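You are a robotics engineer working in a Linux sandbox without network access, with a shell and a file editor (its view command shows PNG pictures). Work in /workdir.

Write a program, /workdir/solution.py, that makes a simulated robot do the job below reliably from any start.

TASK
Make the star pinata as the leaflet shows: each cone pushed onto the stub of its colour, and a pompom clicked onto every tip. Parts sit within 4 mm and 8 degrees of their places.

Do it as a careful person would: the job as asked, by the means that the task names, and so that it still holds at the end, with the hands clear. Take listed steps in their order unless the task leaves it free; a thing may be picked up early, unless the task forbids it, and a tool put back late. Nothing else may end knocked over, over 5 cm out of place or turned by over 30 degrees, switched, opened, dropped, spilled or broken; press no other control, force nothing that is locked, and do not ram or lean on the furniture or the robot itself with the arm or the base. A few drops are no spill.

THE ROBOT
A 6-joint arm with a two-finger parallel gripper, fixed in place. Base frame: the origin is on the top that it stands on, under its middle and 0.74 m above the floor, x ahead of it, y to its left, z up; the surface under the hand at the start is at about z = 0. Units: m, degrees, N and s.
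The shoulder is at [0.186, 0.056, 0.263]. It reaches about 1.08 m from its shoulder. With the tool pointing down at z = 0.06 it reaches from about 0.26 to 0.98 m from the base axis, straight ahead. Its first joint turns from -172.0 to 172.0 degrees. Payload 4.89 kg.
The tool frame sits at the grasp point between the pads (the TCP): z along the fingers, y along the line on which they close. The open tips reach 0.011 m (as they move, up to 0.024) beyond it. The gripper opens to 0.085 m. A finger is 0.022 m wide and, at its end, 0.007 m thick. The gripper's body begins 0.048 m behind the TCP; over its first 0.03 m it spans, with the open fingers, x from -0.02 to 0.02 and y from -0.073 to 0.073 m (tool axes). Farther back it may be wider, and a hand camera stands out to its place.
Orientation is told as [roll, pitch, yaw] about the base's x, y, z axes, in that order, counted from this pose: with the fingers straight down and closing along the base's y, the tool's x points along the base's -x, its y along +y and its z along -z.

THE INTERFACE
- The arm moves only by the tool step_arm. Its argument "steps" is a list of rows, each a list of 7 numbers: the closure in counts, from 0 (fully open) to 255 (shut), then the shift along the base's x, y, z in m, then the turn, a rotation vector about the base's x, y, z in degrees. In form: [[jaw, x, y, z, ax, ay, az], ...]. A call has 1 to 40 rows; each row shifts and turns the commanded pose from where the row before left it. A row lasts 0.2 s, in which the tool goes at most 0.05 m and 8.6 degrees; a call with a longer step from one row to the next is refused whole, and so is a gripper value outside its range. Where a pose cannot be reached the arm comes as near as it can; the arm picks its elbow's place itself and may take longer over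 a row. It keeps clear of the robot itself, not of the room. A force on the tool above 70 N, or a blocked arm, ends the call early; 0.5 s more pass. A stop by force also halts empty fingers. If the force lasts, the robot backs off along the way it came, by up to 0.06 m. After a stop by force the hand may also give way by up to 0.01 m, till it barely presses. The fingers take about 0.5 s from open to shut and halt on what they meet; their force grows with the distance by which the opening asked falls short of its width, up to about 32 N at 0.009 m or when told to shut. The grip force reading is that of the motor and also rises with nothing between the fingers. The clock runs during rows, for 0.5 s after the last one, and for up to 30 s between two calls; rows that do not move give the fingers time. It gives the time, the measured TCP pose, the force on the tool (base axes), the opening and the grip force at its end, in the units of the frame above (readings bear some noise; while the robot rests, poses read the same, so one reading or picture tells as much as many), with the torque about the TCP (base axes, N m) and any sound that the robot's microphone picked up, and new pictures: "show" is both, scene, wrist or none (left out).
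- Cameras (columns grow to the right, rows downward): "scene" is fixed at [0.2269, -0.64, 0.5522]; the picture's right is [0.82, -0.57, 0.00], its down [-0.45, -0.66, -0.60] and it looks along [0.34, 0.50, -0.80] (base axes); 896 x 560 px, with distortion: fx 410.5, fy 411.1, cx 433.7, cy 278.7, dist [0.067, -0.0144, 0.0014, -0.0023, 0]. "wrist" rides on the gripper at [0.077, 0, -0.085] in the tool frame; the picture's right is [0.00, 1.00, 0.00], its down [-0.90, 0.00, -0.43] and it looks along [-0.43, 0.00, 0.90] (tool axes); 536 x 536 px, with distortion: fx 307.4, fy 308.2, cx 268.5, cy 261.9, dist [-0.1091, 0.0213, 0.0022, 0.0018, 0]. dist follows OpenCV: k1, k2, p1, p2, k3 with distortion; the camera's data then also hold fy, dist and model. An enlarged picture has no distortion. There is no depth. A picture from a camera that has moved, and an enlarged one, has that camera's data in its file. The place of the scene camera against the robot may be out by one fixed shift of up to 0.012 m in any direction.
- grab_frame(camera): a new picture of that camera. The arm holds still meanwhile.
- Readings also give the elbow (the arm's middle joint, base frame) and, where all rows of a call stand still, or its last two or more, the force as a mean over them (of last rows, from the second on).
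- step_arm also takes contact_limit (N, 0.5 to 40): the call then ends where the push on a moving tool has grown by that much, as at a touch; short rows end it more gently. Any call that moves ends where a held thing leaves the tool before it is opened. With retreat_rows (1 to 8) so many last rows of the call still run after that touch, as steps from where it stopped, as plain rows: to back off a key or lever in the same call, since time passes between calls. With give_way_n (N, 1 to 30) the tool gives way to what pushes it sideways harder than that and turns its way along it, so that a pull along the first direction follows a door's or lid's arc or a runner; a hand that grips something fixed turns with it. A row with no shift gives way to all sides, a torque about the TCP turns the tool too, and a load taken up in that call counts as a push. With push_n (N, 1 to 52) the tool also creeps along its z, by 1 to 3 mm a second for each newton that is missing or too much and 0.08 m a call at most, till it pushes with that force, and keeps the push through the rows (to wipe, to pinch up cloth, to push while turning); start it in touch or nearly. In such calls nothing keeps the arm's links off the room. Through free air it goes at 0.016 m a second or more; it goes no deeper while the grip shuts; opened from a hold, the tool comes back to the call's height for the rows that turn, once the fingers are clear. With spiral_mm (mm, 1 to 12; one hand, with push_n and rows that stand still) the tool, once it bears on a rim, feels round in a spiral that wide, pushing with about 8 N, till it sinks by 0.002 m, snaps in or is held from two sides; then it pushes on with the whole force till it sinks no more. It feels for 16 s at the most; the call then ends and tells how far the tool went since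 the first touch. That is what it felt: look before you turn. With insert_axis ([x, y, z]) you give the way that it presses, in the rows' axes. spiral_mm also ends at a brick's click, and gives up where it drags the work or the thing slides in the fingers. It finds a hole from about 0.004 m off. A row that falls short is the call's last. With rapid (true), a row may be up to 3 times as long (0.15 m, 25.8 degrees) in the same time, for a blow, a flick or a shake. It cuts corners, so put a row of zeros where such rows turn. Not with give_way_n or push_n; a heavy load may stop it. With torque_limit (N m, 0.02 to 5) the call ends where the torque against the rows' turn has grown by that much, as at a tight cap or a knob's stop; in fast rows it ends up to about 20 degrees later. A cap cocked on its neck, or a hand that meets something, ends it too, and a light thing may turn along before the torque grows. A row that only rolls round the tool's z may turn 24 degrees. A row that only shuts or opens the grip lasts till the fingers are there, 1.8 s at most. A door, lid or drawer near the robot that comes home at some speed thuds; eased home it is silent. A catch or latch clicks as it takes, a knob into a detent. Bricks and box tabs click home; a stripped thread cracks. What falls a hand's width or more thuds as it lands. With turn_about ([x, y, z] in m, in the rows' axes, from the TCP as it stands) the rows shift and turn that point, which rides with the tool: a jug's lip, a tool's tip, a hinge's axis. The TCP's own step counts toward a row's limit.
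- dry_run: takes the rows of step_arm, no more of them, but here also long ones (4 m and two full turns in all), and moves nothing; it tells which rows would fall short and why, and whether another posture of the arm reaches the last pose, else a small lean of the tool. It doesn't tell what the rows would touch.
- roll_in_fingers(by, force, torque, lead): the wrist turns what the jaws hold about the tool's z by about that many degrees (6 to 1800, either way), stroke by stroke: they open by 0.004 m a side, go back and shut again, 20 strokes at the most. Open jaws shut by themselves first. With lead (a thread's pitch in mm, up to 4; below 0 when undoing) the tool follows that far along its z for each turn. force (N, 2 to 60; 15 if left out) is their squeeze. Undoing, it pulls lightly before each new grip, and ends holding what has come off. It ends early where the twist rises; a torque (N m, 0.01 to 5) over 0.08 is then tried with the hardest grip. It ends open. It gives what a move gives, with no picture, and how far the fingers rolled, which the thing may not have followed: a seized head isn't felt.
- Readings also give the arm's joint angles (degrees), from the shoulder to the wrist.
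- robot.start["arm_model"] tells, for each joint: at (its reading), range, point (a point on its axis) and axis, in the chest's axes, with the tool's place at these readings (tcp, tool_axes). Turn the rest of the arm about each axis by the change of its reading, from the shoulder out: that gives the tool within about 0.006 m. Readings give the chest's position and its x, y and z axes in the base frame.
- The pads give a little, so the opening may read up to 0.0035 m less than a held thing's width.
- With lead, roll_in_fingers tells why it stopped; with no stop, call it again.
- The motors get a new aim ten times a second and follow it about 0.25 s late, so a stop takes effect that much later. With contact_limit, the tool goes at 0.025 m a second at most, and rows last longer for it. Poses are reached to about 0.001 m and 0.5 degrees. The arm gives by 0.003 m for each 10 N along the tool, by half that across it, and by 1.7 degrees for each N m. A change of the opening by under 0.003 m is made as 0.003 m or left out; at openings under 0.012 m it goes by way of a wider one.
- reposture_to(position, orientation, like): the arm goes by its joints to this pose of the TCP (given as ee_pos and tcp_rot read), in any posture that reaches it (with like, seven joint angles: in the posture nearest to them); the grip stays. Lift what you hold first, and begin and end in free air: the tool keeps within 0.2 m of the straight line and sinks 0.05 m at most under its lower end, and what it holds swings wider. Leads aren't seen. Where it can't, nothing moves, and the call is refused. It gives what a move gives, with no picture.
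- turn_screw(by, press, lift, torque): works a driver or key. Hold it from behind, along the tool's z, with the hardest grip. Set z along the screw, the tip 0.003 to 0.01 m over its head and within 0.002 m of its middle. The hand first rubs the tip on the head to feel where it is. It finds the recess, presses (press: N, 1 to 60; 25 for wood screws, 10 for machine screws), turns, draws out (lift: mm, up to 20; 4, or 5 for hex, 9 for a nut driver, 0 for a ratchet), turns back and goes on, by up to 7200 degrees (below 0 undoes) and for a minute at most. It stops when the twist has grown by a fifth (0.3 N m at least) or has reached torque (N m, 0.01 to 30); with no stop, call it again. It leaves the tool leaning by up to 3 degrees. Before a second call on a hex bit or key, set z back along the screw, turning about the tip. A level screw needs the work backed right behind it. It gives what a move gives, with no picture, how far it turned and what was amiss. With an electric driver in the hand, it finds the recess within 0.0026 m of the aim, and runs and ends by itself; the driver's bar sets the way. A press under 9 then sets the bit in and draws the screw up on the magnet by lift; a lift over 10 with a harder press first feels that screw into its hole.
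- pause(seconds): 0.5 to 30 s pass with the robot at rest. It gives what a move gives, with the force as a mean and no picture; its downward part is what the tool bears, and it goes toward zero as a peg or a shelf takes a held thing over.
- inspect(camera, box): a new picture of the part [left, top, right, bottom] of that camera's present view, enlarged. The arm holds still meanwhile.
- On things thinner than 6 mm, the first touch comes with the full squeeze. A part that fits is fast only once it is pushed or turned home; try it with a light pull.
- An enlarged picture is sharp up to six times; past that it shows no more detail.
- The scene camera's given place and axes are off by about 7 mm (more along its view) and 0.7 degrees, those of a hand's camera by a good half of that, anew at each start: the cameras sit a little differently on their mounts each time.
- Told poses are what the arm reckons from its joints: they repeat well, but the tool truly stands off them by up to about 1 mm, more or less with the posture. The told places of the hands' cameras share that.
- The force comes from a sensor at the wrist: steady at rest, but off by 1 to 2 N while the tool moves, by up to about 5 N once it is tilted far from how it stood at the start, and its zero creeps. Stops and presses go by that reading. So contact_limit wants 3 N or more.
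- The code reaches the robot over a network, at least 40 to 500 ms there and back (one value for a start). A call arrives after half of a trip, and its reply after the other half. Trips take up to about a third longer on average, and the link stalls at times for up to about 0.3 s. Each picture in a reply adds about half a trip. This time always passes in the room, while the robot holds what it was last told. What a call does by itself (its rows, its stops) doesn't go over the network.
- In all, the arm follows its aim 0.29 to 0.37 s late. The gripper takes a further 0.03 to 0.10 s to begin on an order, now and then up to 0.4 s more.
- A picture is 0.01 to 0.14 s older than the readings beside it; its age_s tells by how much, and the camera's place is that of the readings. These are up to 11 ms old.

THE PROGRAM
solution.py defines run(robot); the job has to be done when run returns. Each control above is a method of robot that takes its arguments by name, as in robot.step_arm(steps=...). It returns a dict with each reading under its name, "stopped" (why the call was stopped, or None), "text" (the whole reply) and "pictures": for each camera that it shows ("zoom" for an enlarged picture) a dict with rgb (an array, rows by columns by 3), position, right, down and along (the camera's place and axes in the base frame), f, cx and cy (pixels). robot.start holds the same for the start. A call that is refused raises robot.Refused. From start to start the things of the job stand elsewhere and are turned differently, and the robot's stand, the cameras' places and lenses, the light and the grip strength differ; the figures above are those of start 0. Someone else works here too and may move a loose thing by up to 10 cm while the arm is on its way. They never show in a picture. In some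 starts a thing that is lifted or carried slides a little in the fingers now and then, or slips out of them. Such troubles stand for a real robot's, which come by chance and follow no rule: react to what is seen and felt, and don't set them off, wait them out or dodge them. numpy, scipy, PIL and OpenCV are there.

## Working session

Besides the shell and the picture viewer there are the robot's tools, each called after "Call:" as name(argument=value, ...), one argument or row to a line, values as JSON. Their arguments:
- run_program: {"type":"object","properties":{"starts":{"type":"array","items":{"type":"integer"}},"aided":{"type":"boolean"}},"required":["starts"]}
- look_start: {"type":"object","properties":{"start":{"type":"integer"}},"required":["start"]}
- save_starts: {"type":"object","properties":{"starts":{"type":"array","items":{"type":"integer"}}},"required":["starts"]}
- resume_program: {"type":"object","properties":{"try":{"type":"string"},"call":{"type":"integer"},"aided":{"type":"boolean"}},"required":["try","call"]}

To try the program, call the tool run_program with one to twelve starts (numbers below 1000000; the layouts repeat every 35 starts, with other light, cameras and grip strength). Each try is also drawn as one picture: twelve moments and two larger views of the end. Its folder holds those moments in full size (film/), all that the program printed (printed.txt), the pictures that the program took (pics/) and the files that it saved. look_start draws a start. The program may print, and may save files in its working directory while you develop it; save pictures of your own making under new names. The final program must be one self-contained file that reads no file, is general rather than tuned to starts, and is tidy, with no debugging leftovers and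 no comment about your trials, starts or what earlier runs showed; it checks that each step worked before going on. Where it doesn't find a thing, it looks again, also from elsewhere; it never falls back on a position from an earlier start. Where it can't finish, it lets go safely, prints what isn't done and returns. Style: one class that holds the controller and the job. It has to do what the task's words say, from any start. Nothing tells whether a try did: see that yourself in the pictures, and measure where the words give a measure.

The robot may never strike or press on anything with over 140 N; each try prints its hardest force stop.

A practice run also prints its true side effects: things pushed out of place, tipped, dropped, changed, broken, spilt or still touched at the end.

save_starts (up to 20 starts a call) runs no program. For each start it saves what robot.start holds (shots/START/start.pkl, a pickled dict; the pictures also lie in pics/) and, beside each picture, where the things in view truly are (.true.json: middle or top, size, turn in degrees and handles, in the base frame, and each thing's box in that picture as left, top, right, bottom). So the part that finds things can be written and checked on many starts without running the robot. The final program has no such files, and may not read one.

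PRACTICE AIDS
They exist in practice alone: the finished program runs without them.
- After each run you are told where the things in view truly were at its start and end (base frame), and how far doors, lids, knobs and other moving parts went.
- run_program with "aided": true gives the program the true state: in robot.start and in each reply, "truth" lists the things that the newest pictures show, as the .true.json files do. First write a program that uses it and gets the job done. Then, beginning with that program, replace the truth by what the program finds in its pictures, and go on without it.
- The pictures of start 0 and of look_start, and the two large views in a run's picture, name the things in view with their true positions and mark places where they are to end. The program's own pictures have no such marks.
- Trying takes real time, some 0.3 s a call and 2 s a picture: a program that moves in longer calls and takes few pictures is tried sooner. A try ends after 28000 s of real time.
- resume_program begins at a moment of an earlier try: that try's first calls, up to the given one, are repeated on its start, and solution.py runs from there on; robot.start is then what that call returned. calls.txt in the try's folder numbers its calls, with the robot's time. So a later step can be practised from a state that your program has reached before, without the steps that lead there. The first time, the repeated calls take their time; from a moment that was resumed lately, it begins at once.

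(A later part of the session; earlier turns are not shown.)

```bash
cd /workdir && cat src/a_head.py src/b_vision.py
```

```text
"""Builds the star pinata in the order of its leaflet."""
from collections import Counter
from contextlib import suppress
from types import SimpleNamespace as Record

import cv2
import numpy as np
from scipy.spatial import cKDTree
from scipy.spatial.transform import Rotation

UP = np.array([0.0, 0.0, 1.0])
SLANT = np.array([0.48, 0.6, 0.64])  # a direction along which no part ever points

# The robot (m, degrees).
TOOL_DOWN = np.diag([-1.0, 1.0, -1.0])
SHOULDER = np.array([0.06, 0.0, 0.263])
UPPER_ARM, FOREARM, WRIST_SIDE, WRIST_LINK, HAND_LENGTH = 0.425, 0.392, 0.134, 0.1, 0.242
JOINT_MIN = np.array([-166.0, -60.0, 10.0, -62.0, 22.0, -171.0])
JOINT_MAX = np.array([166.0, 108.0, 160.0, 269.0, 158.0, 171.0])
FULL_OPENING = 0.0853
CAMERA_PLACE = np.array([0.077, 0.0, -0.085])
CAMERA_TILT = 25.5
PLATE_MIDDLE, PLATE_HALF = np.array([0.005, -0.045, 0.088]), np.array([0.155, 0.175, 0.013])
SHOULDER_SWEEP = 0.226  # how far the shoulder's housing reaches from the first joint's axis
POLE, POLE_HEAD = np.array([-0.09, -0.17]), 0.96  # the mast on the robot's stand, and the height of what it carries
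CUT_SHORT = ("out of reach", "now the measured one")  # words of a reply whose rows did not all run

# The kit (m, degrees). Distances on the ball count from its centre.
BALL_HEIGHT, BALL_RADIUS, STUB_RISE = 0.098, 0.056, 12.0
STUB_RADIUS, STUB_CHAMFER, SIDE_STUB_END, TOP_STUB_END = 0.016, 0.0025, 0.076, 0.085
COLLAR_RADIUS, COLLAR_TOP = 0.022, 0.056
STUB_BEARING = {"red": 0, "yellow": 60, "blue": 120, "orange": 180, "green": 240, "purple": 300}
STUBS = (*STUB_BEARING, "pink")
PART_COLOUR = {"rosette": "yellow", "pompom": "white"}  # a cone has the colour of its stub
CONE_SAG = 4.3
CONE_LENGTH, PIN_FOOT, POMPOM_LENGTH, ROSETTE_HEIGHT = 0.099, 0.088, 0.026, 0.009
LEAFLET_WIDTH, LEAFLET_HEIGHT, LEAFLET_LEAN, LEAFLET_DEPTH = 0.42, 0.297, 60.0, 0.19
LEAFLET_PLAY, LEAFLET_SWING = 0.024, 21.0  # how far it may be slid along and back, and turned, out of the arm's way
RESTING = {"cone": (CONE_LENGTH, 0.0205, 12.7), "pompom": (POMPOM_LENGTH, 0.012, 0.0),
           "rosette": (ROSETTE_HEIGHT, 0.027, 0.0)}  # length, radius, dip of the axis when lying
FLAP_RINGS = np.array([(0.0248, 0.0041), (0.0229, 0.0084), (0.017, 0.0114), (0.028, 0.0047), (0.028, 0.0093),
                       (0.023, 0.013), (0.019, 0.0143)])  # height and radius of the edges of a pompom's flaps
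POMPOM_PROFILE = [(0.0, 0.0118), (0.007, 0.0136), (0.012, 0.0142), (0.018, 0.0142), (0.0225, 0.0127), (0.0265, 0.0093),
                  (0.028, 0.0045)]
FLAP_ROWS, POMPOM_DOME = (0.0, 0.0083, 0.0132, 0.0183), 0.0225  # where its rows of flaps end, and its dome begins
BLOB_AREA = {"cone": 0.0018, "pompom": 0.0005, "rosette": 0.0015}

# The leaflet's steps. Within a step the order is free.
STEPS = [[("cone", "purple"), ("cone", "green"), ("cone", "red")],
         [("cone", "orange"), ("cone", "blue"), ("cone", "yellow")],
         [("rosette", "pink")], [("cone", "pink")], [("pompom", "pink")],
         [("pompom", "green"), ("pompom", "purple"), ("pompom", "red")],
         [("pompom", "yellow"), ("pompom", "blue"), ("pompom", "orange")]]
WHOLE, ARMS = {entry for step in STEPS for entry in step}, {("cone", stub) for stub in STUB_BEARING}

# For each kind: the opening on the way in, the opening asked (the cones crack in a hard grip), the part's width,
# how far the finger tips pass its axis, and the angles between fingers and axis, the best first. At a negative
# angle the camera is on the other side.
GRIPS = {"cone": Record(open=0.058, shut=0.037, width=0.041, bite=0.0105,
                        leans=(52, 59, 43, 34, 49, 72, 86, 102, 118, 134, -86, -102)),
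         "pompom": Record(open=0.04, shut=0.019, width=0.0235, bite=0.006, leans=(42, 52, 60, 31, 18, 75, 90, 120, 135)),
         "rosette": Record(open=0.072, shut=0.044, width=0.0536, bite=0.004, leans=(0, 12, 24)),
         "ball": Record(open=0.05, shut=0.0, width=0.032, bite=0.016, leans=(0, 15, 30))}
STEEPEST_LEAN = 65  # a grip beyond this only serves to move a part that has fallen over
SHALLOW_BITES = {("cone", 49): 0.004}  # a grip with the very tips, for the edge of the arm's reach

# The ball slides before a side pompom clicks, so these are tapped home against its inertia with the back of the
# shut fingers. The arm lags: told to go out by the stroke and straight back, it turns round after the swing.
TAP_STROKE, TAP_SWING = 0.1, 0.072
TAP_DRIFT = 0.02  # how far the taps may carry the ball off
FINGER_BACKS = [Record(base=np.array([0, -s * 0.007, 0.014]), axis=np.array([0.0, s, 0.0])) for s in (1, -1)]
FINGER_TIPS = Record(base=np.array([0, 0, 0.024]), axis=-UP)
MOUNT_VIEWS = [(0.25, 0, 0, 80, 0), (0.5, 0, 0, 80, 0), (0.5, 0, 0, -80, 0), (0.25, 0, 0, -80, 0),
               (0.38, 0, 0, 0, 0.19), (0.38, 0, 0, 0, -0.19), (0.27, 120, 35, 0, 0), (0.27, -120, 35, 0, 0),
               (0.45, 180, 25, 0, 0)]  # distance, bearing, tilt and roll of the camera, and how far it aims to the side
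ASTRIDE_OPENING = 0.04  # the fingers turn the star by a side cone without gripping it
TIGHT, ROOMY = 0.006, 0.014  # the clearance that the hand needs, and that beyond which more is no better
HELD_TRIES = 3  # after so many tries with one grip, the part is set down and taken anew
CLOSE_UP = (0.008, 0.004, 0.002, 0.0015)  # how far off an outline is sought in a close picture, round by round
GONE_BELOW = {"cone": 0.3, "rosette": 0.15, "pompom": 0.2}  # share of a fitted part's outline that has its colour

# Ranges of hue, saturation and brightness once a picture is divided by the table's colour. The foil cones
# mirror the table, which in these terms pales them but keeps their hue.
TABLE_TINT = np.array([1.22, 1.0, 0.72])
COLOURS = {
    "purple": [((-122, -68), (0.24, 1), (0.1, 9))],
    "pink": [((-90, -62), (0.26, 0.54), (0.4, 9)), ((-62, -10), (0.26, 0.8), (0.35, 9))],
    "red": [((-30, 12), (0.3, 1), (0.1, 9))],
    "orange": [((17, 35), (0.34, 1), (0.2, 9))],
    "yellow": [((37, 85), (0.32, 1), (0.2, 9)), ((42, 180), (0.12, 0.45), (1.15, 9))],
    "green": [((90, 163), (0.3, 1), (0.12, 1.3))],
    "blue": [((206, 234), (0.42, 1), (0.12, 9))],
    "white": [((192, 232), (0.16, 0.5), (0.15, 9))],
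    "paper": [((192, 232), (0.14, 0.45), (0.45, 9))],
    "table": [((-125, 235), (0, 0.17), (0.35, 1.6))],
}
MIDDLE_HUE = {"purple": (-125, -74), "pink": (-70, -12), "red": (-8, 9)}


def unit(v):
    v = np.asarray(v, float)
    return v / np.maximum(np.linalg.norm(v, axis=-1, keepdims=True), 1e-12)


def turn(axis, degrees):
    """Rotation matrices about the base axis 'x', 'y' or 'z'."""
    a = np.radians(np.asarray(degrees, float))
    i = "xyz".index(axis)
    j, k = (i + 1) % 3, (i + 2) % 3
    m = np.zeros(a.shape + (3, 3))
    m[..., i, i] = 1.0
    m[..., j, j] = m[..., k, k] = np.cos(a)
    m[..., k, j] = np.sin(a)
    m[..., j, k] = -np.sin(a)
    return m


def direction(bearing, rise=0.0):
    b, r = np.broadcast_arrays(np.radians(bearing), np.radians(rise))
    return np.stack([np.cos(b) * np.cos(r), np.sin(b) * np.cos(r), np.sin(r)], -1)


def bearing_of(v):
    return float(np.degrees(np.arctan2(v[1], v[0])))


def angle_between(a, b):
    return float(np.degrees(np.arccos(np.clip(unit(a) @ unit(b), -1.0, 1.0))))


def frame_along(z, x=None):
    """Axes (as columns) with the given z, and with x as near to the given one as can be."""
    z = unit(z)
    x = np.eye(3)[np.argmin(np.abs(z))] if x is None else np.asarray(x, float)
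    x = unit(x - z * (x @ z))
    return np.column_stack([x, np.cross(z, x), z])


def level_frame(z):
    """Axes with the given z and a level x."""
    x = np.cross(UP, z)
    return frame_along(z, x if np.linalg.norm(x) > 0.1 else (0, 1, 0))


def across(v, axis):
    """The part of a vector that is square to an axis."""
    return v - (v @ axis) * axis


def turn_between(start, end):
    """The rotation vector, in degrees, that takes one set of axes to another."""
    return Rotation.from_matrix(end @ start.T).as_rotvec(degrees=True)


def arm_frames(q):
    """Side axis, elbow, wrist, wrist link, TCP and tool axes for joint angles (..., 6)."""
    q = np.asarray(q, float)
    side = direction(q[..., 0] + 90)
    elbow = SHOULDER + UPPER_ARM * direction(q[..., 0], 90 - q[..., 1])
    wrist = elbow + FOREARM * direction(q[..., 0], 90 - q[..., 1] - q[..., 2])
    pitch = q[..., 1] + q[..., 2] - q[..., 3]
    link = direction(q[..., 0], -pitch)
    axes = (turn("z", q[..., 0]) @ turn("y", pitch) @ turn("x", 90 - q[..., 4])
            @ turn("z", -q[..., 5]) @ TOOL_DOWN)
    tcp = wrist + WRIST_SIDE * side + WRIST_LINK * link + HAND_LENGTH * axes[..., 2]
    return side, elbow, wrist, link, tcp, axes


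def joint_angles(tcp, axes):
    """Elbow-up joint angles (..., 6) for tool poses; NaN where the arm cannot take them."""
    w = tcp - HAND_LENGTH * axes[..., 2] - SHOULDER
    with np.errstate(invalid="ignore"):
        out = np.sqrt(w[..., 0] ** 2 + w[..., 1] ** 2 - WRIST_SIDE ** 2)
        q1 = np.degrees(np.arctan2(w[..., 1], w[..., 0]) - np.arctan2(WRIST_SIDE, out))
        m = turn("z", -q1) @ axes @ TOOL_DOWN
        pitch = np.arctan2(m[..., 0, 2], m[..., 2, 2])
        q5 = 90 + np.degrees(np.arcsin(np.clip(m[..., 1, 2], -1, 1)))
        q6 = -np.degrees(np.arctan2(m[..., 1, 0], m[..., 1, 1]))
        f, z = out - WRIST_LINK * np.cos(pitch), w[..., 2] + WRIST_LINK * np.sin(pitch)
        q3 = np.arccos((f * f + z * z - UPPER_ARM ** 2 - FOREARM ** 2) / (2 * UPPER_ARM * FOREARM))
        q2 = np.arctan2(f, z) - np.arctan2(FOREARM * np.sin(q3), UPPER_ARM + FOREARM * np.cos(q3))
        q = np.stack([q1, *np.degrees([q2, q3, q2 + q3 - pitch]), q5, q6], -1)
        fine = ((q >= JOINT_MIN) & (q <= JOINT_MAX)).all(-1)
    return np.where(fine[..., None], q, np.nan)


def finger_reach(opening):
    """How far the finger tips stand beyond the TCP."""
    return np.sqrt(0.057 ** 2 - (opening / 2 - 0.006) ** 2) - 0.033


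def hand_spheres(opening):
    """Spheres (x, y, z, radius) in the tool frame that cover the hand."""
    half, tip, k = opening / 2, finger_reach(opening), opening / FULL_OPENING
    spheres = [(0, 0, -0.14, 0.044), (0, 0, -0.115, 0.043), (0, 0, -0.067, 0.022),
               (-0.05, 0, -0.122, 0.019), (-0.05, 0, -0.099, 0.019),
               (0.088, 0, -0.097, 0.025), (0.058, 0, -0.118, 0.014)]
    for s in (-1, 1):
        knee = np.array([0, s * (0.055 + 0.012 * k), -0.064 - 0.019 * k, 0.014])
        heel = np.array([0, s * (half + 0.024), tip - 0.044, 0.014])
        spheres += [(0, s * 0.024, -0.086, 0.025), knee, (2 * knee + heel) / 3, (knee + 2 * heel) / 3, heel]
        for x in (-1, 1):
            spheres += [(x * 0.01, s * (half + 0.008), tip - 0.046, 0.0105),
                        (x * 0.01, s * (half / 2 + 0.011), tip / 2 - 0.06, 0.011)]
            spheres += [(x * 0.005, s * (half + 0.006), tip - back, 0.0072) for back in (0.006, 0.017, 0.029)]
    return np.array(spheres, float)


def part_spheres(kind, base, axis):
    """Spheres (x, y, z, radius) that cover a loose part."""
    if kind == "rosette":
        ring = base + ROSETTE_HEIGHT / 2 * axis + 0.022 * direction(np.arange(0, 360, 30)) @ frame_along(axis).T
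        return np.column_stack([ring, np.full(len(ring), 0.007)])
    chain = {"cone": [(0.016, 0.0225), (0.034, 0.018), (0.05, 0.0145), (0.064, 0.0115), (0.076, 0.009),
                      (0.086, 0.0065), (0.095, 0.005)],
             "pompom": [(0.013, 0.0145)]}[kind]
    return np.array([[*(base + h * axis), r] for h, r in chain])


def holding(kind, lean):
    """How a part lies in the tool frame when the fingers lean by so much from its axis and stop short of its base."""
    grip, axis = GRIPS[kind], direction(0, lean - 90)
    bite = SHALLOW_BITES.get((kind, lean), grip.bite)
    height = 0.009 if kind == "pompom" and lean > 90 else 0.002 + bite * abs(axis[2]) + 0.011 * abs(axis[0])
    return Record(kind=kind, lean=lean, axis=axis, base=(finger_reach(grip.width) - bite) * UP - height * axis)


def grips_for(kind):
    return [holding(kind, lean) for lean in GRIPS[kind].leans]


def poses_for(held, base, axis):
    """Tool poses all round an axis that bring something in the tool frame to a place."""
    axes = level_frame(axis) @ turn("z", np.arange(0, 360, 10)) @ level_frame(held.axis).T
    return base - axes @ held.base, axes


def in_sight(points, radius, spheres):
    """Which balls round points of the tool frame the wrist camera sees past the spheres."""
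    lines, middles = points - CAMERA_PLACE, spheres[:, :3] - CAMERA_PLACE
    lengths = np.linalg.norm(lines, axis=1, keepdims=True)
    ahead = np.clip(unit(lines) @ middles.T, 0, lengths)
    gaps = np.linalg.norm(middles - ahead[..., None] * unit(lines)[:, None], axis=-1) - spheres[:, 3]
    free = (gaps > radius * ahead / lengths) | (ahead < 0.015)
    local = lines @ turn("y", -CAMERA_TILT)
    return free.all(1) & (np.abs(local[:, :2]).max(1) + radius < 0.8 * local[:, 2])


def joined(ways):
    return Record(**{key: np.concatenate([vars(some)[key] for some in ways]) for key in ("tcp", "axes", "gaps")})


def most_room(options):
    """The most clearance that any of some sets of ways offers, up to what is roomy."""
    room = -1.0
    for ways in options:
        room = max(room, ways.gaps.max())
        if room >= ROOMY:
            return ROOMY
    return room


def box_distance(points, half):
    d = np.abs(points) - half
    return np.linalg.norm(np.maximum(d, 0), axis=-1) + np.minimum(d.max(-1), 0)


def lathe(profile, spacing=0.012):
    """A solid of revolution about z, as rings of points. The solid fills the room between successive rings."""
    heights, radii = np.array(profile, float).T
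    along = np.concatenate([[0.0], np.cumsum(np.hypot(np.diff(heights), np.diff(radii)))])
    stations = np.union1d(along, np.arange(0, along[-1], spacing))
    return np.array([np.interp(s, along, radii) * direction(np.arange(0, 360, 7.5)) + np.interp(s, along, heights) * UP
                     for s in stations])


def leaflet_sheet(reach):
    """A sheet as wide as the leaflet that runs from the middle of its lower edge along a vector."""
    return np.array([[(x, 0, 0) + t * reach for t in np.linspace(0, 1, 12)]
                     for x in np.linspace(-1, 1, 12) * LEAFLET_WIDTH / 2])


SHAPES = {
    "cone": lathe([(0.0, 0.0211), (0.014, 0.0212), (0.022, 0.0203), (0.0226, 0.0194), (PIN_FOOT, 0.0046),
                   (PIN_FOOT + 1e-4, 0.0033), (0.098, 0.0033), (CONE_LENGTH, 0.0025)]),
    "pompom": lathe(POMPOM_PROFILE),
    "pompom skin": lathe([(0.0, 0.005)] + POMPOM_PROFILE, 0.0005),
    "rosette": np.array([[r * direction(b) + h * UP for r, h in ((0.0166, 0), (0.0265, 0), (0.0265, ROSETTE_HEIGHT),
                                                                 (0.0166, ROSETTE_HEIGHT))]
                         for b in np.linspace(0, 360, 49)]),
    "sphere": lathe([(-BALL_RADIUS * np.cos(a), BALL_RADIUS * np.sin(a)) for a in np.linspace(0.3, 2.8, 8)]),
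    "foot": lathe([(-BALL_HEIGHT, 0.053), (0.006 - BALL_HEIGHT, 0.053), (-0.05, 0.028)]),
< truncated lines 293-570 >
...              if best and best.score >= 0.75:
                    break
            found += [best] if best else []
    return found


def gone(view, part, hidden):
    """Whether a picture shows the place of a part without the part."""
    score, _, shown = likeness(view, part_piece(part), hidden)
    return shown > 0.7 and score < 0.15 and np.linalg.norm(part.base - view.eye) < 0.8


def star_part(ball, kind, colour, sagging=True):
    """Where a part sits on the ball. The side cones sag a little on their stubs."""
    if colour == "pink":
        axis = UP
        base = (COLLAR_TOP + (kind != "rosette") * ROSETTE_HEIGHT) * UP
    else:
        axis = direction(ball.bearing + STUB_BEARING[colour], STUB_RISE - sagging * CONE_SAG)
        base = (COLLAR_TOP + sagging * 0.0015) * direction(ball.bearing + STUB_BEARING[colour], STUB_RISE)
    return Record(kind=kind, colour=PART_COLOUR.get(kind, colour), stub=colour,
                  base=ball.centre + base + (kind == "pompom") * PIN_FOOT * axis, axis=axis)


def stub_piece(ball, colour, ringed):
    """A stub. The top one may be ringed by the rosette, which hides its collar."""
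    shape = "side stub" if colour != "pink" else "ringed stub" if ringed else "top stub"
    return piece(shape, colour, ball.centre, frame_along(stub_end(ball, colour)[1], SLANT))


def ball_pieces(ball, fitted):
    """The ball with the parts that are on it."""
    return ([piece(shape, None, ball.centre, np.eye(3)) for shape in ("sphere", "foot")]
            + [stub_piece(ball, stub, ("rosette", "pink") in fitted) for stub in STUBS if ("cone", stub) not in fitted]
            + [part_piece(star_part(ball, *entry)) for entry in sorted(fitted)])


def plain(pieces):
    """The same pieces as things that only hide others."""
    return [Record(rings=solid.rings, colour=None, origin=solid.origin, axes=solid.axes) for solid in pieces]


def ball_at(x):
    return Record(centre=np.array([x[0], x[1], BALL_HEIGHT]), bearing=x[2])


def refit_ball(views, ball, fitted, others, reaches):
    x, share = fit_outlines(lambda x: [(view, ball_pieces(ball_at(x), fitted) + others) for view in views],
                            [*ball.centre[:2], ball.bearing], [0.02, 0.02, 15.0], reaches)
    return ball_at(x), share


def find_ball(view, fitted, others):
    """The ball, if a picture shows at least four of its stubs or of the cones on them."""
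    spots = np.mgrid[-0.5:0.5:0.01, -0.5:0.5:0.01].reshape(2, -1).T
    sight = view.axes[:, 2] / max(-view.axes[2, 2], 0.5)
    spots += (view.eye + (view.eye[2] - BALL_HEIGHT) * sight)[:2]
    centres = np.column_stack([spots, np.full(len(spots), BALL_HEIGHT)])
    blur = 0.006 * view.f / max(view.eye[2] - BALL_HEIGHT, 0.15)
    soft = {colour: cv2.GaussianBlur((view.masks[colour] & ~view.blind).astype(np.float32), (0, 0), blur)
            for colour in STUBS}
    bearings = np.arange(0, 360, 10)
    around = project(view, centres + 0.069 * direction(bearings, STUB_RISE)[:, None])
    score = sample(soft["pink"], project(view, centres + 0.077 * UP)) + sum(
        np.roll(sample(soft[colour], around), -offset // 10, 0) for colour, offset in STUB_BEARING.items())
    k, spot = np.unravel_index(np.argmax(score), score.shape)
    if score[k, spot] < 2.8:
        return None
    ball, share = refit_ball([view], ball_at([*spots[spot], bearings[k]]), fitted, others, (0.012, 0.006, 0.003, 0.003))
    ball.share, ball.score = share, score[k, spot]
    return ball if share > 0.4 else None


def leaflet_pieces(leaflet):
    return [piece(shape, "board", leaflet.foot, turn("z", leaflet.bearing)) for shape in ("board", "stand")]


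def find_leaflet(views, ball, others):
    """The leaflet: the place, facing the ball, where most pictures show paper on its board and none beside it."""
    cell, shares = 0.02, (0.1, 0.35, 0.6, 0.85, 1.15)
    grid = np.stack(np.meshgrid(*[np.arange(-1.3, 1.3, cell)] * 2, [0.0]), -1)[:, :, 0]
    slope = LEAFLET_HEIGHT * direction(90, LEAFLET_LEAN)
    votes = np.zeros((len(shares), len(views), *grid.shape[:2]), np.float32)
    for k, view in enumerate(views):
        hidden = view.blind | np.any([silhouette(view, solid) for solid in others], 0)
        paper = cv2.morphologyEx((view.masks["paper"] & ~hidden).astype(np.uint8), cv2.MORPH_CLOSE, np.ones((13, 13)))
        view.masks["board"] = cv2.morphologyEx(paper, cv2.MORPH_OPEN, np.ones((5, 5))) > 0
        vote = np.where(hidden, 0, 2.0 * view.masks["board"] - 1)
        votes[:, k] = [sample(vote, project(view, grid + share * slope[2] * UP)) for share in shares]
    evidence = votes.sum(1) / np.sqrt(np.maximum(np.abs(votes).sum(1), 1))
    best = (0.0, None)
    for bearing in np.arange(0, 360, 6):
        total = 0
        for level, share in zip(evidence, shares):
            kernel = np.zeros((41, 41), np.float32)
            for across in np.linspace(-0.26, 0.26, 14):
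                x, y, _ = np.rint(turn("z", bearing) @ (share * slope + (across, 0, 0)) / cell).astype(int)
                kernel[20 + y, 20 + x] += 1.0 if share < 1 and abs(across) < LEAFLET_WIDTH / 2 else -0.5
            total = total + cv2.filter2D(level, -1, kernel, borderType=cv2.BORDER_CONSTANT)
        total *= (grid - ball.centre) @ direction(bearing + 90) > 0.04
        if total.max() > best[0]:
            best = (total.max(), [*grid.reshape(-1, 3)[total.argmax(), :2], bearing])
    if best[0] < 30:
        return None

    def placed(x):
        return Record(foot=np.array([x[0], x[1], 0.0]), bearing=x[2])

    x, share = fit_outlines(lambda x: [(view, leaflet_pieces(placed(x)) + others) for view in views],
                            best[1], [0.05, 0.05, 15.0], (0.04, 0.04, 0.02, 0.012, 0.012))
    found = placed(x)
    found.share, found.score = share, best[0]
    return found


def remounted(view, mount):
    """A view from a camera that sits off its told place by mount: a shift and a turn in the tool frame."""
    tool = view.tool[1]
    twist = Rotation.from_rotvec(tool @ mount[3:], degrees=True).as_matrix()
    return Record(**{**vars(view), "eye": view.told[0] + tool @ mount[:3], "axes": twist @ view.told[1]})


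def fit_mount(views, ball, others):
    """The camera's mount and the ball's place that make pictures of the ball from several sides agree."""
    def scenes(x):
        pieces = ball_pieces(ball_at(x), set()) + others
        return [(remounted(view, x[3:]), pieces) for view in views]

    x, share = fit_outlines(scenes, [*ball.centre[:2], ball.bearing] + 6 * [0.0],
                            [0.02, 0.02, 10.0] + 3 * [0.006] + 3 * [0.5], np.geomspace(0.025, 0.0012, 10))
    return x[3:], ball_at(x), share


def displaced(solid, pivot, x):
    """A piece shifted by x[:3] and turned about a pivot by x[3:]."""
    twist = Rotation.from_rotvec(x[3:], degrees=True).as_matrix()
    return Record(rings=solid.rings, colour=solid.colour, origin=pivot + x[:3] + twist @ (solid.origin - pivot),
                  axes=twist @ solid.axes)


def fit_piece(views, solid, pivot, others, spread, reaches):
    """A piece moved to where the pictures show it, and how well it agrees with them.

    spread tells how far it may be off: across its axis, along it (m) and in tilt (degrees)."""
    def placed(x):
        return displaced(solid, pivot, np.concatenate([solid.axes @ x[:3], solid.axes[:, :2] @ x[3:]]))

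    x, share = fit_outlines(lambda x: [(view, [placed(x)] + others) for view in views], np.zeros(5),
                            np.repeat(spread, (2, 1, 2)), reaches)
    return placed(x), share


def edges_in(view, blur):
    """The edges of a picture, as complex numbers of size 0 to 1 whose angle is twice that of the edge's normal."""
    grey = np.log(cv2.GaussianBlur(view.rgb.astype(np.float32).mean(-1), (0, 0), blur) + 12)
    slope = (cv2.Sobel(grey, -1, 1, 0) + 1j * cv2.Sobel(grey, -1, 0, 1)) / 8
    return np.where(view.blind, 0, slope ** 2 / (np.abs(slope) ** 2 + 0.012 ** 2))


def centre_pompom(view, solid, reach):
    """A pompom shifted across its axis to where a close picture shows its rings of flaps, and how clear they are.

    It mirrors its surroundings, so this goes by the direction of edges alone."""
    axis = solid.axes[:, 2]
    middle = solid.origin + 0.02 * axis
    pixel = (middle - view.eye) @ view.axes[:, 2] / view.f
    edges = edges_in(view, 1.5)
    heights, radii = FLAP_RINGS.T[..., None, None]
    spokes = radii * direction(np.arange(0, 360, 3)) @ solid.axes.T
    points = solid.origin + heights * axis + spokes
    facing = (unit(spokes + (heights - 0.014) * axis) * unit(view.eye - points)).sum(-1) > -0.25
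    places = project(view, points)
    tangents = unit(np.roll(places, 1, 1) - np.roll(places, -1, 1)) @ (1, 1j)
    rings = np.zeros_like(edges)
    np.add.at(rings, tuple(np.clip(np.rint(places[facing]).astype(int), 0, len(edges) - 1).T[::-1]), -tangents[facing] ** 2)
    match = np.fft.ifft2(np.fft.fft2(edges) * np.fft.fft2(rings).conj()).real / facing.sum()
    span = int(reach / pixel)
    match = cv2.GaussianBlur(np.roll(match, (span, span), (0, 1)), (0, 0), 0.00025 / pixel)[:2 * span + 1, :2 * span + 1]
    ray = rays(view, project(view, middle) + np.array(np.unravel_index(match.argmax(), match.shape))[::-1] - span)
    shift = view.eye + ray * ((middle - view.eye) @ axis) / (ray @ axis) - middle
    return displaced(solid, middle, np.append(shift, np.zeros(3))), match.max()


def examine(view, pompom, others):
    """A loose pompom as a close picture from above shows it. Its outline alone hardly tells how it lies;
    the grain of its flaps and its smooth underside do."""
    edges, skin = edges_in(view, 1.0), SHAPES["pompom skin"]
    heights = skin[..., 2]
    ringed = (np.abs(heights[..., None] - FLAP_ROWS).min(-1) < 0.0008) | (heights > POMPOM_DOME)

    def grain(part):
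        places = project(view, part.base + skin @ frame_along(part.axis).T)
        points, seen = places @ (1, 1j), sample(edges, places)
        tangents = np.roll(points, -1, 1) - np.roll(points, 1, 1)
        agreement = np.where(ringed, -1, 1) * (seen * tangents.conj() / tangents).real
        return np.average(np.where(heights > 0, agreement, 0.5 - np.abs(seen)),
                          weights=np.maximum((np.gradient(points, axis=0).conj() * tangents).imag, 1e-9))

    poses = ([("upright", 0.0)] + [("lying", bearing) for bearing in range(0, 360, 45)]
             + [("inverted", bearing) for bearing in range(0, 360, 90)])
    fits = [refit([view], resting("pompom", pompom.colour, pompom.spot, *pose), others, CLOSE_UP) for pose in poses]
    return max(fits, key=lambda fit: fit[1] + 2 * grain(fit[0]))[0]


def kit_spheres(ball, fitted, loose, skip=None, slack=0.0):
    """Spheres (x, y, z, radius) that cover the kit, but for a loose part, or a stub with its parts, to skip."""
    found = [[(0.0, 0.0, -1.0, 0.0)]] + [part_spheres(part.kind, part.base, part.axis) - (0, 0, 0, slack)
                                         for part in loose if part is not skip]
    if ball is not None:
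        foot = ball.centre + 0.04 * direction(np.arange(0, 360, 30)) - (BALL_HEIGHT - 0.006) * UP
        found += [[(*ball.centre, 0.058), (*(ball.centre - 0.07 * UP), 0.036)], np.column_stack([foot, [0.016] * 12])]
        for stub in STUBS:
            if stub != skip and ("cone", stub) not in fitted:
                end, axis = stub_end(ball, stub)
                found.append([(*(end - 0.011 * axis), 0.019)])
        for part in (star_part(ball, kind, stub) for kind, stub in fitted if stub != skip):
            found.append(part_spheres(part.kind, part.base, part.axis))
    return np.vstack(found)


def stub_end(ball, stub):
    axis = star_part(ball, "cone", stub, sagging=False).axis
    return ball.centre + (TOP_STUB_END if stub == "pink" else SIDE_STUB_END) * axis, axis


def outwardness(ball, stub):
    """How far a stub points away from the robot."""
    return stub_end(ball, stub)[1] @ unit((ball.centre - SHOULDER) * (1, 1, 0))


def places_between(ball, goal):
    """Places of the ball, close together, on its straight way to a goal."""
    shift, twist = goal.centre - ball.centre, goal.bearing - ball.bearing
    return [Record(centre=ball.centre + share * shift, bearing=ball.bearing + share * twist)
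            for share in np.linspace(0, 1, int(max(np.linalg.norm(shift) / 0.02, abs(twist) / 8)) + 2)]


def carried(tcp, axes, ball, place):
    """Tool poses as they become when they go along with the ball to another place."""
    twist = turn("z", place.bearing - ball.bearing)
    return place.centre + (tcp - ball.centre) @ twist.T, twist @ axes


def seat_of(ball, kind, stub):
    """What a part goes onto: its piece, its end and axis, how deep the part slides on and how wide it is."""
    if kind == "pompom":
        cone = star_part(ball, "cone", stub)
        return Record(piece=part_piece(cone), length=CONE_LENGTH, end=cone.base + CONE_LENGTH * cone.axis,
                      axis=cone.axis, depth=CONE_LENGTH - PIN_FOOT, radius=0.007)
    end, axis = stub_end(ball, stub)
    return Record(piece=stub_piece(ball, stub, kind == "cone"), length=(end - ball.centre) @ axis, end=end, axis=axis,
                  depth=(end - star_part(ball, kind, stub, sagging=False).base) @ axis, radius=STUB_RADIUS)


def leaflet_distance(leaflet, points):
    """Distance to the wedge that holds the leaflet and its stand. Until it is found it may stand anywhere."""
    if leaflet is None:
        return np.maximum(points[..., 2] - 0.26, 0.36 - np.linalg.norm(points[..., :2] - SHOULDER[:2], axis=-1))
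    x, y, z = np.moveaxis((points - leaflet.foot) @ turn("z", leaflet.bearing), -1, 0)
    _, c, s = direction(90, LEAFLET_LEAN)
    faces = np.array([np.abs(x) - LEAFLET_WIDTH / 2, z * c - y * s,
                      np.maximum(y * c + z * s - LEAFLET_HEIGHT, y - LEAFLET_DEPTH)])
    return np.linalg.norm(np.maximum(faces, 0), axis=0) + np.minimum(faces.max(0), 0) - 0.008


def swung_back(leaflet, done, twist):
    """The leaflet once its end near the robot, turned back by so many degrees already, is turned back to twist.

    Its middle gives way only in the first third of the swing."""
    axes = turn("z", leaflet.bearing)
    side = np.sign((leaflet.foot - SHOULDER) @ axes[:, 0])
    shift = LEAFLET_PLAY * np.diff(np.minimum(3 * np.array([done, twist]) / LEAFLET_SWING, 1)) * axes @ (side, 1, 0)
    bearing = leaflet.bearing - side * (twist - done)
    return Record(foot=leaflet.foot + shift + (axes - turn("z", bearing)) @ (0, 0.085, 0), bearing=bearing)


def top_edge(leaflet):
    """The tool pose that holds the leaflet by the middle of its top edge. The tool's x points to the near end."""
    board = turn("z", leaflet.bearing) @ frame_along(direction(90, LEAFLET_LEAN), (1, 0, 0))
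    edge = leaflet.foot + LEAFLET_HEIGHT * board[:, 2]
    return edge, frame_along(-board[:, 2], np.sign((SHOULDER - edge) @ board[:, 0]) * board[:, 0])
```

```bash
cd /workdir && sed -n 20,310p src/b_vision.py
```

```text
    "pompom skin": lathe([(0.0, 0.005)] + POMPOM_PROFILE, 0.0005),
    "rosette": np.array([[r * direction(b) + h * UP for r, h in ((0.0166, 0), (0.0265, 0), (0.0265, ROSETTE_HEIGHT),
                                                                 (0.0166, ROSETTE_HEIGHT))]
                         for b in np.linspace(0, 360, 49)]),
    "sphere": lathe([(-BALL_RADIUS * np.cos(a), BALL_RADIUS * np.sin(a)) for a in np.linspace(0.3, 2.8, 8)]),
    "foot": lathe([(-BALL_HEIGHT, 0.053), (0.006 - BALL_HEIGHT, 0.053), (-0.05, 0.028)]),
    **{name: lathe([(COLLAR_TOP - 0.0015, COLLAR_RADIUS), (COLLAR_TOP, COLLAR_RADIUS), (COLLAR_TOP + 1e-4, STUB_RADIUS),
                    (end - STUB_CHAMFER, STUB_RADIUS), (end, STUB_RADIUS - STUB_CHAMFER)])
       for name, end in (("side stub", SIDE_STUB_END), ("top stub", TOP_STUB_END))},
    "ringed stub": lathe([(COLLAR_TOP + ROSETTE_HEIGHT, STUB_RADIUS), (TOP_STUB_END - STUB_CHAMFER, STUB_RADIUS),
                          (TOP_STUB_END, STUB_RADIUS - STUB_CHAMFER)]),
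    "board": leaflet_sheet(LEAFLET_HEIGHT * direction(90, LEAFLET_LEAN)),
    "stand": leaflet_sheet(LEAFLET_DEPTH * direction(90)),
    "plate": PLATE_HALF * np.array([[(-1, -1, z), (1, -1, z), (1, 1, z), (-1, 1, z)] for z in (-1, 1)]),
}


def piece(shape, colour, origin, axes):
    """A placed solid. Without a colour it only hides what lies behind it."""
    return Record(rings=SHAPES[shape], colour=colour, origin=np.asarray(origin, float), axes=axes)


def project(view, points):
    """Pixels of points; those behind the camera fall far outside the picture."""
    local = (points - view.eye) @ view.axes
    return view.centre + view.f * local[..., :2] / np.maximum(local[..., 2:], 1e-3)


def rays(view, pixels):
    flat = (np.asarray(pixels, float) - view.centre) / view.f
    return np.concatenate([flat, np.ones(flat.shape[:-1] + (1,))], -1) @ view.axes.T


def sample(image, pixels, outside=0):
    """The values of an image at pixels."""
    x, y = np.moveaxis(np.rint(np.clip(pixels, -1, 1e4)).astype(int), -1, 0)
    inside = (x >= 0) & (y >= 0) & (x < image.shape[1]) & (y < image.shape[0])
    return np.where(inside, image[y * inside, x * inside], outside)


def silhouette(view, solid):
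    mask = np.zeros(view.rgb.shape[:2], np.uint8)
    points = solid.origin + solid.rings @ solid.axes.T
    ahead = (((points - view.eye) @ view.axes[:, 2]) > 0.005).all(1)
    rings = np.rint(16 * np.clip(project(view, points), -2e4, 2e4)).astype(np.int32)
    for k in np.flatnonzero(ahead[1:] & ahead[:-1]):
        cv2.fillConvexPoly(mask, cv2.convexHull(np.vstack(rings[k:k + 2])), 1, shift=4)
    return mask


def table_colour(rgb, blind, former):
    """The colour of the table in a picture, or the former one if the picture shows little of it."""
    pixels = rgb[::4, ::4][~blind[::4, ::4]].astype(float)
    ratio = pixels / former
    alike = (ratio.min(1) > 0.82 * ratio.max(1)) & (pixels[:, 1] > 35)
    return np.median(pixels[alike], 0) if alike.mean() > 0.2 else former


def colour_masks(smooth, table):
    """Which pixels may show each colour, and their hues."""
    hue, saturation, value = cv2.split(cv2.cvtColor(smooth / table.astype(np.float32), cv2.COLOR_RGB2HSV))
    hue = (hue + 125) % 360 - 125
    masks = {colour: np.any([(hue >= h0) & (hue <= h1) & (saturation >= s0) & (saturation <= s1)
                             & (value >= v0) & (value <= v1) for (h0, h1), (s0, s1), (v0, v1) in ranges], 0)
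             for colour, ranges in COLOURS.items()}
    masks["yellow"] |= smooth[..., :2].min(-1) > 245  # the gold foil glares
    return masks, hue


def hidden_by_hand(view, opening, margin):
    """Which pixels the fingers or the palm may cover."""
    size, tip = view.rgb.shape[0], finger_reach(opening)
    grid = (np.mgrid[0:size:4, 0:size:4].T + 1.5).astype(float)
    eye, lines = view.tool[1].T @ (view.eye - view.tool[0]), unit(rays(view, grid)) @ view.tool[1]
    spheres = hand_spheres(opening)
    spheres = spheres[(spheres[:, 2] < tip - 0.04) & (spheres[:, 2] > -0.09)]
    middles = spheres[:, :3] - eye
    hidden = ((middles ** 2).sum(1) - np.maximum(lines @ middles.T, 0) ** 2 < (spheres[:, 3] + margin) ** 2).any(-1)
    hidden |= -lines[..., 0] > 1.5 * lines[..., 2]
    half = np.array([0.011, 0.0055, 0.019]) + margin
    for side in (-1, 1):
        middle = np.array([0, side * (opening / 2 + 0.0055), tip - 0.019]) - eye
        walls = np.array([middle - half, middle + half])[:, None, None] / (lines + 1e-9)
        hidden |= walls.min(0).max(-1) < walls.max(0).min(-1)
    return cv2.resize(hidden.astype(np.uint8), (size, size), interpolation=cv2.INTER_NEAREST) > 0


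def grow(mask, pixels):
    size = 2 * int(max(1, round(pixels))) + 1
    return cv2.dilate(mask.astype(np.uint8), np.ones((size, size), np.uint8)) > 0


def distance_to(view, solid):
    return np.linalg.norm(solid.origin + solid.axes @ solid.rings.mean((0, 1)) - view.eye)


def match_outlines(view, pieces, reach):
    """Seeks the outline of each coloured piece in the picture, at most reach (m) from where it should be.

    Yields the piece's index, points on it, their outward normals in the picture, how many pixels farther out
    the picture shows them (NaN if it does not) and the size of a pixel."""
    masks = [silhouette(view, solid) for solid in pieces]
    covered = view.blind.copy()
    for index in np.argsort([distance_to(view, solid) for solid in pieces]):
        solid, mask = pieces[index], masks[index]
        if solid.colour and mask.any():
            pixel = distance_to(view, solid) / view.f
            border = np.vstack(cv2.findContours(mask, cv2.RETR_LIST, cv2.CHAIN_APPROX_NONE)[0])[:, 0]
            border = border[::max(1, len(border) // 200)]
            soft = cv2.GaussianBlur(mask.astype(np.float32), (0, 0), 2.0)
            normals = -unit(np.stack([sample(soft, border + step) - sample(soft, border - step)
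                                      for step in np.eye(2)], -1))
            alike = sum((other for k, other in enumerate(masks) if k != index and pieces[k].colour == solid.colour),
                        covered.astype(np.uint8))
            depth = max(2.0, 0.0015 / pixel)
            seen = np.all([sample(alike, border + t * normals, 1) == 0 for t in (-depth, 0, depth)], 0)
            border, normals = border[seen], normals[seen]
            if len(border) > 3:
                span = max(reach / pixel, 1.5)
                step = max(0.5, span / 24)
                window, edge = int(max(2.0, 0.003 / pixel, span / 2) / step), int(max(1.0, 1.25 / step))
                t = np.arange(-int(span / step) - window, int(span / step) + window + 1) * step
                line = (border[:, None] + t[:, None] * normals[:, None]).astype(np.float32)
                total = np.cumsum(sample(view.masks[solid.colour], line), 1)
                tone = cv2.remap(view.tone, line, None, cv2.INTER_LINEAR, borderMode=cv2.BORDER_REPLICATE)
                k = np.arange(window, len(t) - window)
                gate = (2 * total[:, k] - total[:, k - window] - total[:, k + window]) / window
                contrast = np.linalg.norm(tone[:, k + edge] - tone[:, k - edge], axis=-1)
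                best = np.argmax(gate * contrast * (1 - 0.3 * np.abs(t[k]) / span), 1)
                found = (gate[np.arange(len(best)), best] > 0.3) & (best > 0) & (best < len(k) - 1)
                local = solid.rings.reshape(-1, 3)
                nearest = cKDTree(project(view, solid.origin + local @ solid.axes.T)).query(border)[1]
                yield index, local[nearest], normals, np.where(found, t[k][best], np.nan), pixel
        covered |= mask > 0


def fit_outlines(scenes, start, spread, reaches):
    """Moves a model until its outlines lie on those in the pictures.

    scenes(x) lists (view, pieces) for the parameters x, which may stray from start by about spread.
    Returns the parameters and the share of the outlines that agree with the pictures."""
    start, spread = np.array(start, float), np.array(spread, float)
    x, share = start.copy(), 0.0
    for reach in reaches:
        matches = [(k, *match) for k, (view, pieces) in enumerate(scenes(x))
                   for match in match_outlines(view, pieces, reach)]
        if sum(len(match[2]) for match in matches) < 12:
            return x, 0.0

        def outward(state):
            placed, parts = scenes(state), []
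            for k, index, local, normals, _, pixel in matches:
                view, solid = placed[k][0], placed[k][1][index]
                parts.append((project(view, solid.origin + local @ solid.axes.T) * normals).sum(1) * pixel)
            return np.concatenate(parts)

        gaps = np.concatenate([match[4] * match[5] for match in matches])
        pixels = np.concatenate([np.full(len(match[4]), match[5]) for match in matches])
        found, gaps = ~np.isnan(gaps), np.nan_to_num(gaps)
        now = outward(x)
        slope = np.column_stack([(outward(x + 0.01 * s) - now) / 0.01 for s in np.diag(spread)])
        noise, step = np.maximum(np.maximum(pixels, 0.0003), reach / 4), np.zeros(len(x))
        for _ in range(8):
            weight = found / (noise ** 2 + (gaps - slope @ step) ** 2) / 8
            step = np.linalg.solve((slope.T * weight) @ slope + np.eye(len(x)),
                                   (slope.T * weight) @ gaps - (x - start) / spread)
        x = x + step * spread
        share = np.mean(found & (np.abs(gaps - slope @ step) < np.maximum(0.0009, 1.3 * pixels)))
    return x, float(share)


def likeness(view, solid, hidden):
    """How well a piece explains the picture: its colour within the outline less that just outside it,
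    the share of the table just outside it, and the share of the piece that is in sight."""
    mask = silhouette(view, solid)
    band = int(max(3, 0.005 * view.f / distance_to(view, solid)))
    x, y, w, h = cv2.boundingRect(mask)
    if min(x, y) < 1 or x + w >= mask.shape[1] or y + h >= mask.shape[0] or not w:
        return 0.0, 0.0, 0.0
    window = np.s_[max(0, y - band):y + h + band, max(0, x - band):x + w + band]
    body, shown = mask[window] > 0, ~hidden[window]
    inside, around = body & shown, grow(body, band) & ~body & shown
    if not inside.any() or not around.any():
        return 0.0, 0.0, 0.0
    colour = view.masks[solid.colour][window]
    return (colour[inside].sum() / (inside.sum() + colour[around].sum()), view.masks["table"][window][around].mean(),
            inside.sum() / body.sum())


def part_piece(part, colour=True):
    return piece(part.kind, colour and part.colour, part.base, frame_along(part.axis, SLANT))


def resting(kind, colour, spot, posture, bearing=0.0):
    """A part on the table with its middle above a spot. Only a pompom comes to rest 'inverted', on its dome."""
    length, radius, dip = RESTING[kind]
    axis, height = {"upright": (UP, 0.0), "lying": (direction(bearing, -dip), radius * np.cos(np.radians(dip))),
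                    "inverted": (direction(bearing, -72.0), 0.0255)}[posture]
    base = np.array([spot[0], spot[1], height]) - 0.35 * length * axis * (1, 1, 0)
    return Record(kind=kind, colour=colour, base=base, axis=axis, spot=np.array(spot[:2]), posture=posture,
                  bearing=bearing)


def stood_up(part):
    """A pompom is about as long as it is wide. Only to be moved, it can be gripped as if it stood, however it lies."""
    if part.kind == "pompom":
        vars(part).update(vars(resting(part.kind, part.colour, part.base + POMPOM_LENGTH / 2 * part.axis, "upright")))
    return part


def refit(views, part, others, reaches):
    """A part on the table, moved to where the pictures show it, and how well it agrees with them."""
    def moved(x):
        return resting(part.kind, part.colour, x[:2], part.posture, x[2])

    x, share = fit_outlines(lambda x: [(view, [part_piece(moved(x))] + others) for view in views],
                            [*part.spot, part.bearing], [0.02, 0.02, 30.0], reaches)
    return moved(x), share


def explain_blob(view, kind, colour, middle, hidden, postures):
    """The pose on the table in which a part best explains a blob round a pixel, and its likeness."""
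    tried = []
    for posture in postures:
        for bearing in np.arange(0, 360, 20) if posture == "lying" else [0.0]:
            aim, part = middle, None
            for _ in range(2):
                ray = rays(view, aim)
                part = resting(kind, colour, view.eye - ray * (view.eye[2] - 0.015) / min(ray[2], -0.1), posture, bearing)
                moments = cv2.moments(silhouette(view, part_piece(part)), True)
                if moments["m00"]:
                    aim = aim + middle - np.array([moments["m10"], moments["m01"]]) / moments["m00"]
            tried.append((likeness(view, part_piece(part), hidden)[0], part))
    return max(tried, key=lambda entry: entry[0])


def stands_out(view, pompom, hidden):
    """Whether a white patch has the shading of a pompom, and is not just a gleam on the table."""
    tone = view.tone[grow(silhouette(view, part_piece(pompom)), 2) & ~hidden][:, 2]
    return tone.std() > 0.075 * tone.mean()


def patches(view, mask, kind, colour, crowded):
    """The middles of the patches in a mask that have the size and the hue of a part.

    Where it may be crowded, a pompom may touch another or the leaflet: then each bulge of a large patch counts."""
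    def size(pixel, area):
        ray = rays(view, pixel)
        depth = view.eye[2] / max(-ray[2], 1e-3)
        near = depth < 1.0 and np.linalg.norm(view.eye + depth * ray - SHOULDER) < 1.25
        return near * area * (depth / view.f) ** 2 / np.linalg.norm(ray) / BLOB_AREA[kind]

    _, labels, stats, middles = cv2.connectedComponentsWithStats(mask)
    low, high = MIDDLE_HUE.get(colour, (-125, 235))
    for label, (x, y, w, h, area) in list(enumerate(stats))[1:]:
        if (0.3 < size(middles[label], area) < 2.6 and min(x, y) > 1 and max(x + w, y + h) < len(mask) - 1
                and low < np.median(view.hue[labels == label]) < high):
            yield middles[label]
        if crowded and kind == "pompom" and size(middles[label], area) > 1.8:
            room = cv2.GaussianBlur(cv2.distanceTransform((labels == label).astype(np.uint8), cv2.DIST_L2, 5), (0, 0), 1)
            peaks = np.argwhere((room > 3) & (room == cv2.dilate(room, np.ones((9, 9)))))
            yield from (np.array([x, y], float) for y, x in peaks if 0.6 < size((x, y), np.pi * room[y, x] ** 2) < 1.8)


def find_parts(view, kinds, others, crowded):
    """The parts of the given (kind, colour) that stand or lie on the table in a picture."""
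    hidden = view.blind.copy()
    for solid in others:
        hidden |= grow(silhouette(view, solid), 2)
    found = []
    for kind, colour in kinds:
        mask = cv2.morphologyEx((view.masks[colour] & ~hidden).astype(np.uint8), cv2.MORPH_CLOSE, np.ones((3, 3)))
        for middle in patches(view, mask, kind, colour, crowded):
            best = None
            for posture in ("upright", "lying") if kind == "cone" else ("upright",):
                score, part = explain_blob(view, kind, colour, middle, hidden, [posture])
                if score > 0.3 and (best is None or best.score < 0.75):
                    part, share = refit([view], part, others, (0.01, 0.005, 0.003))
                    score, table, shown = likeness(view, part_piece(part), hidden)
                    part.score = (score + share) / 2 - 0.05 * (posture != "upright")
                    if (table > 0.3 and shown > 0.55 and part.score > (best.score if best else 0.6)
                            and (kind != "pompom" or stands_out(view, part, hidden))):
                        best = part
                if best and best.score >= 0.75:
                    break
            found += [best] if best else []
    return found


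def gone(view, part, hidden):
    """Whether a picture shows the place of a part without the part."""
```

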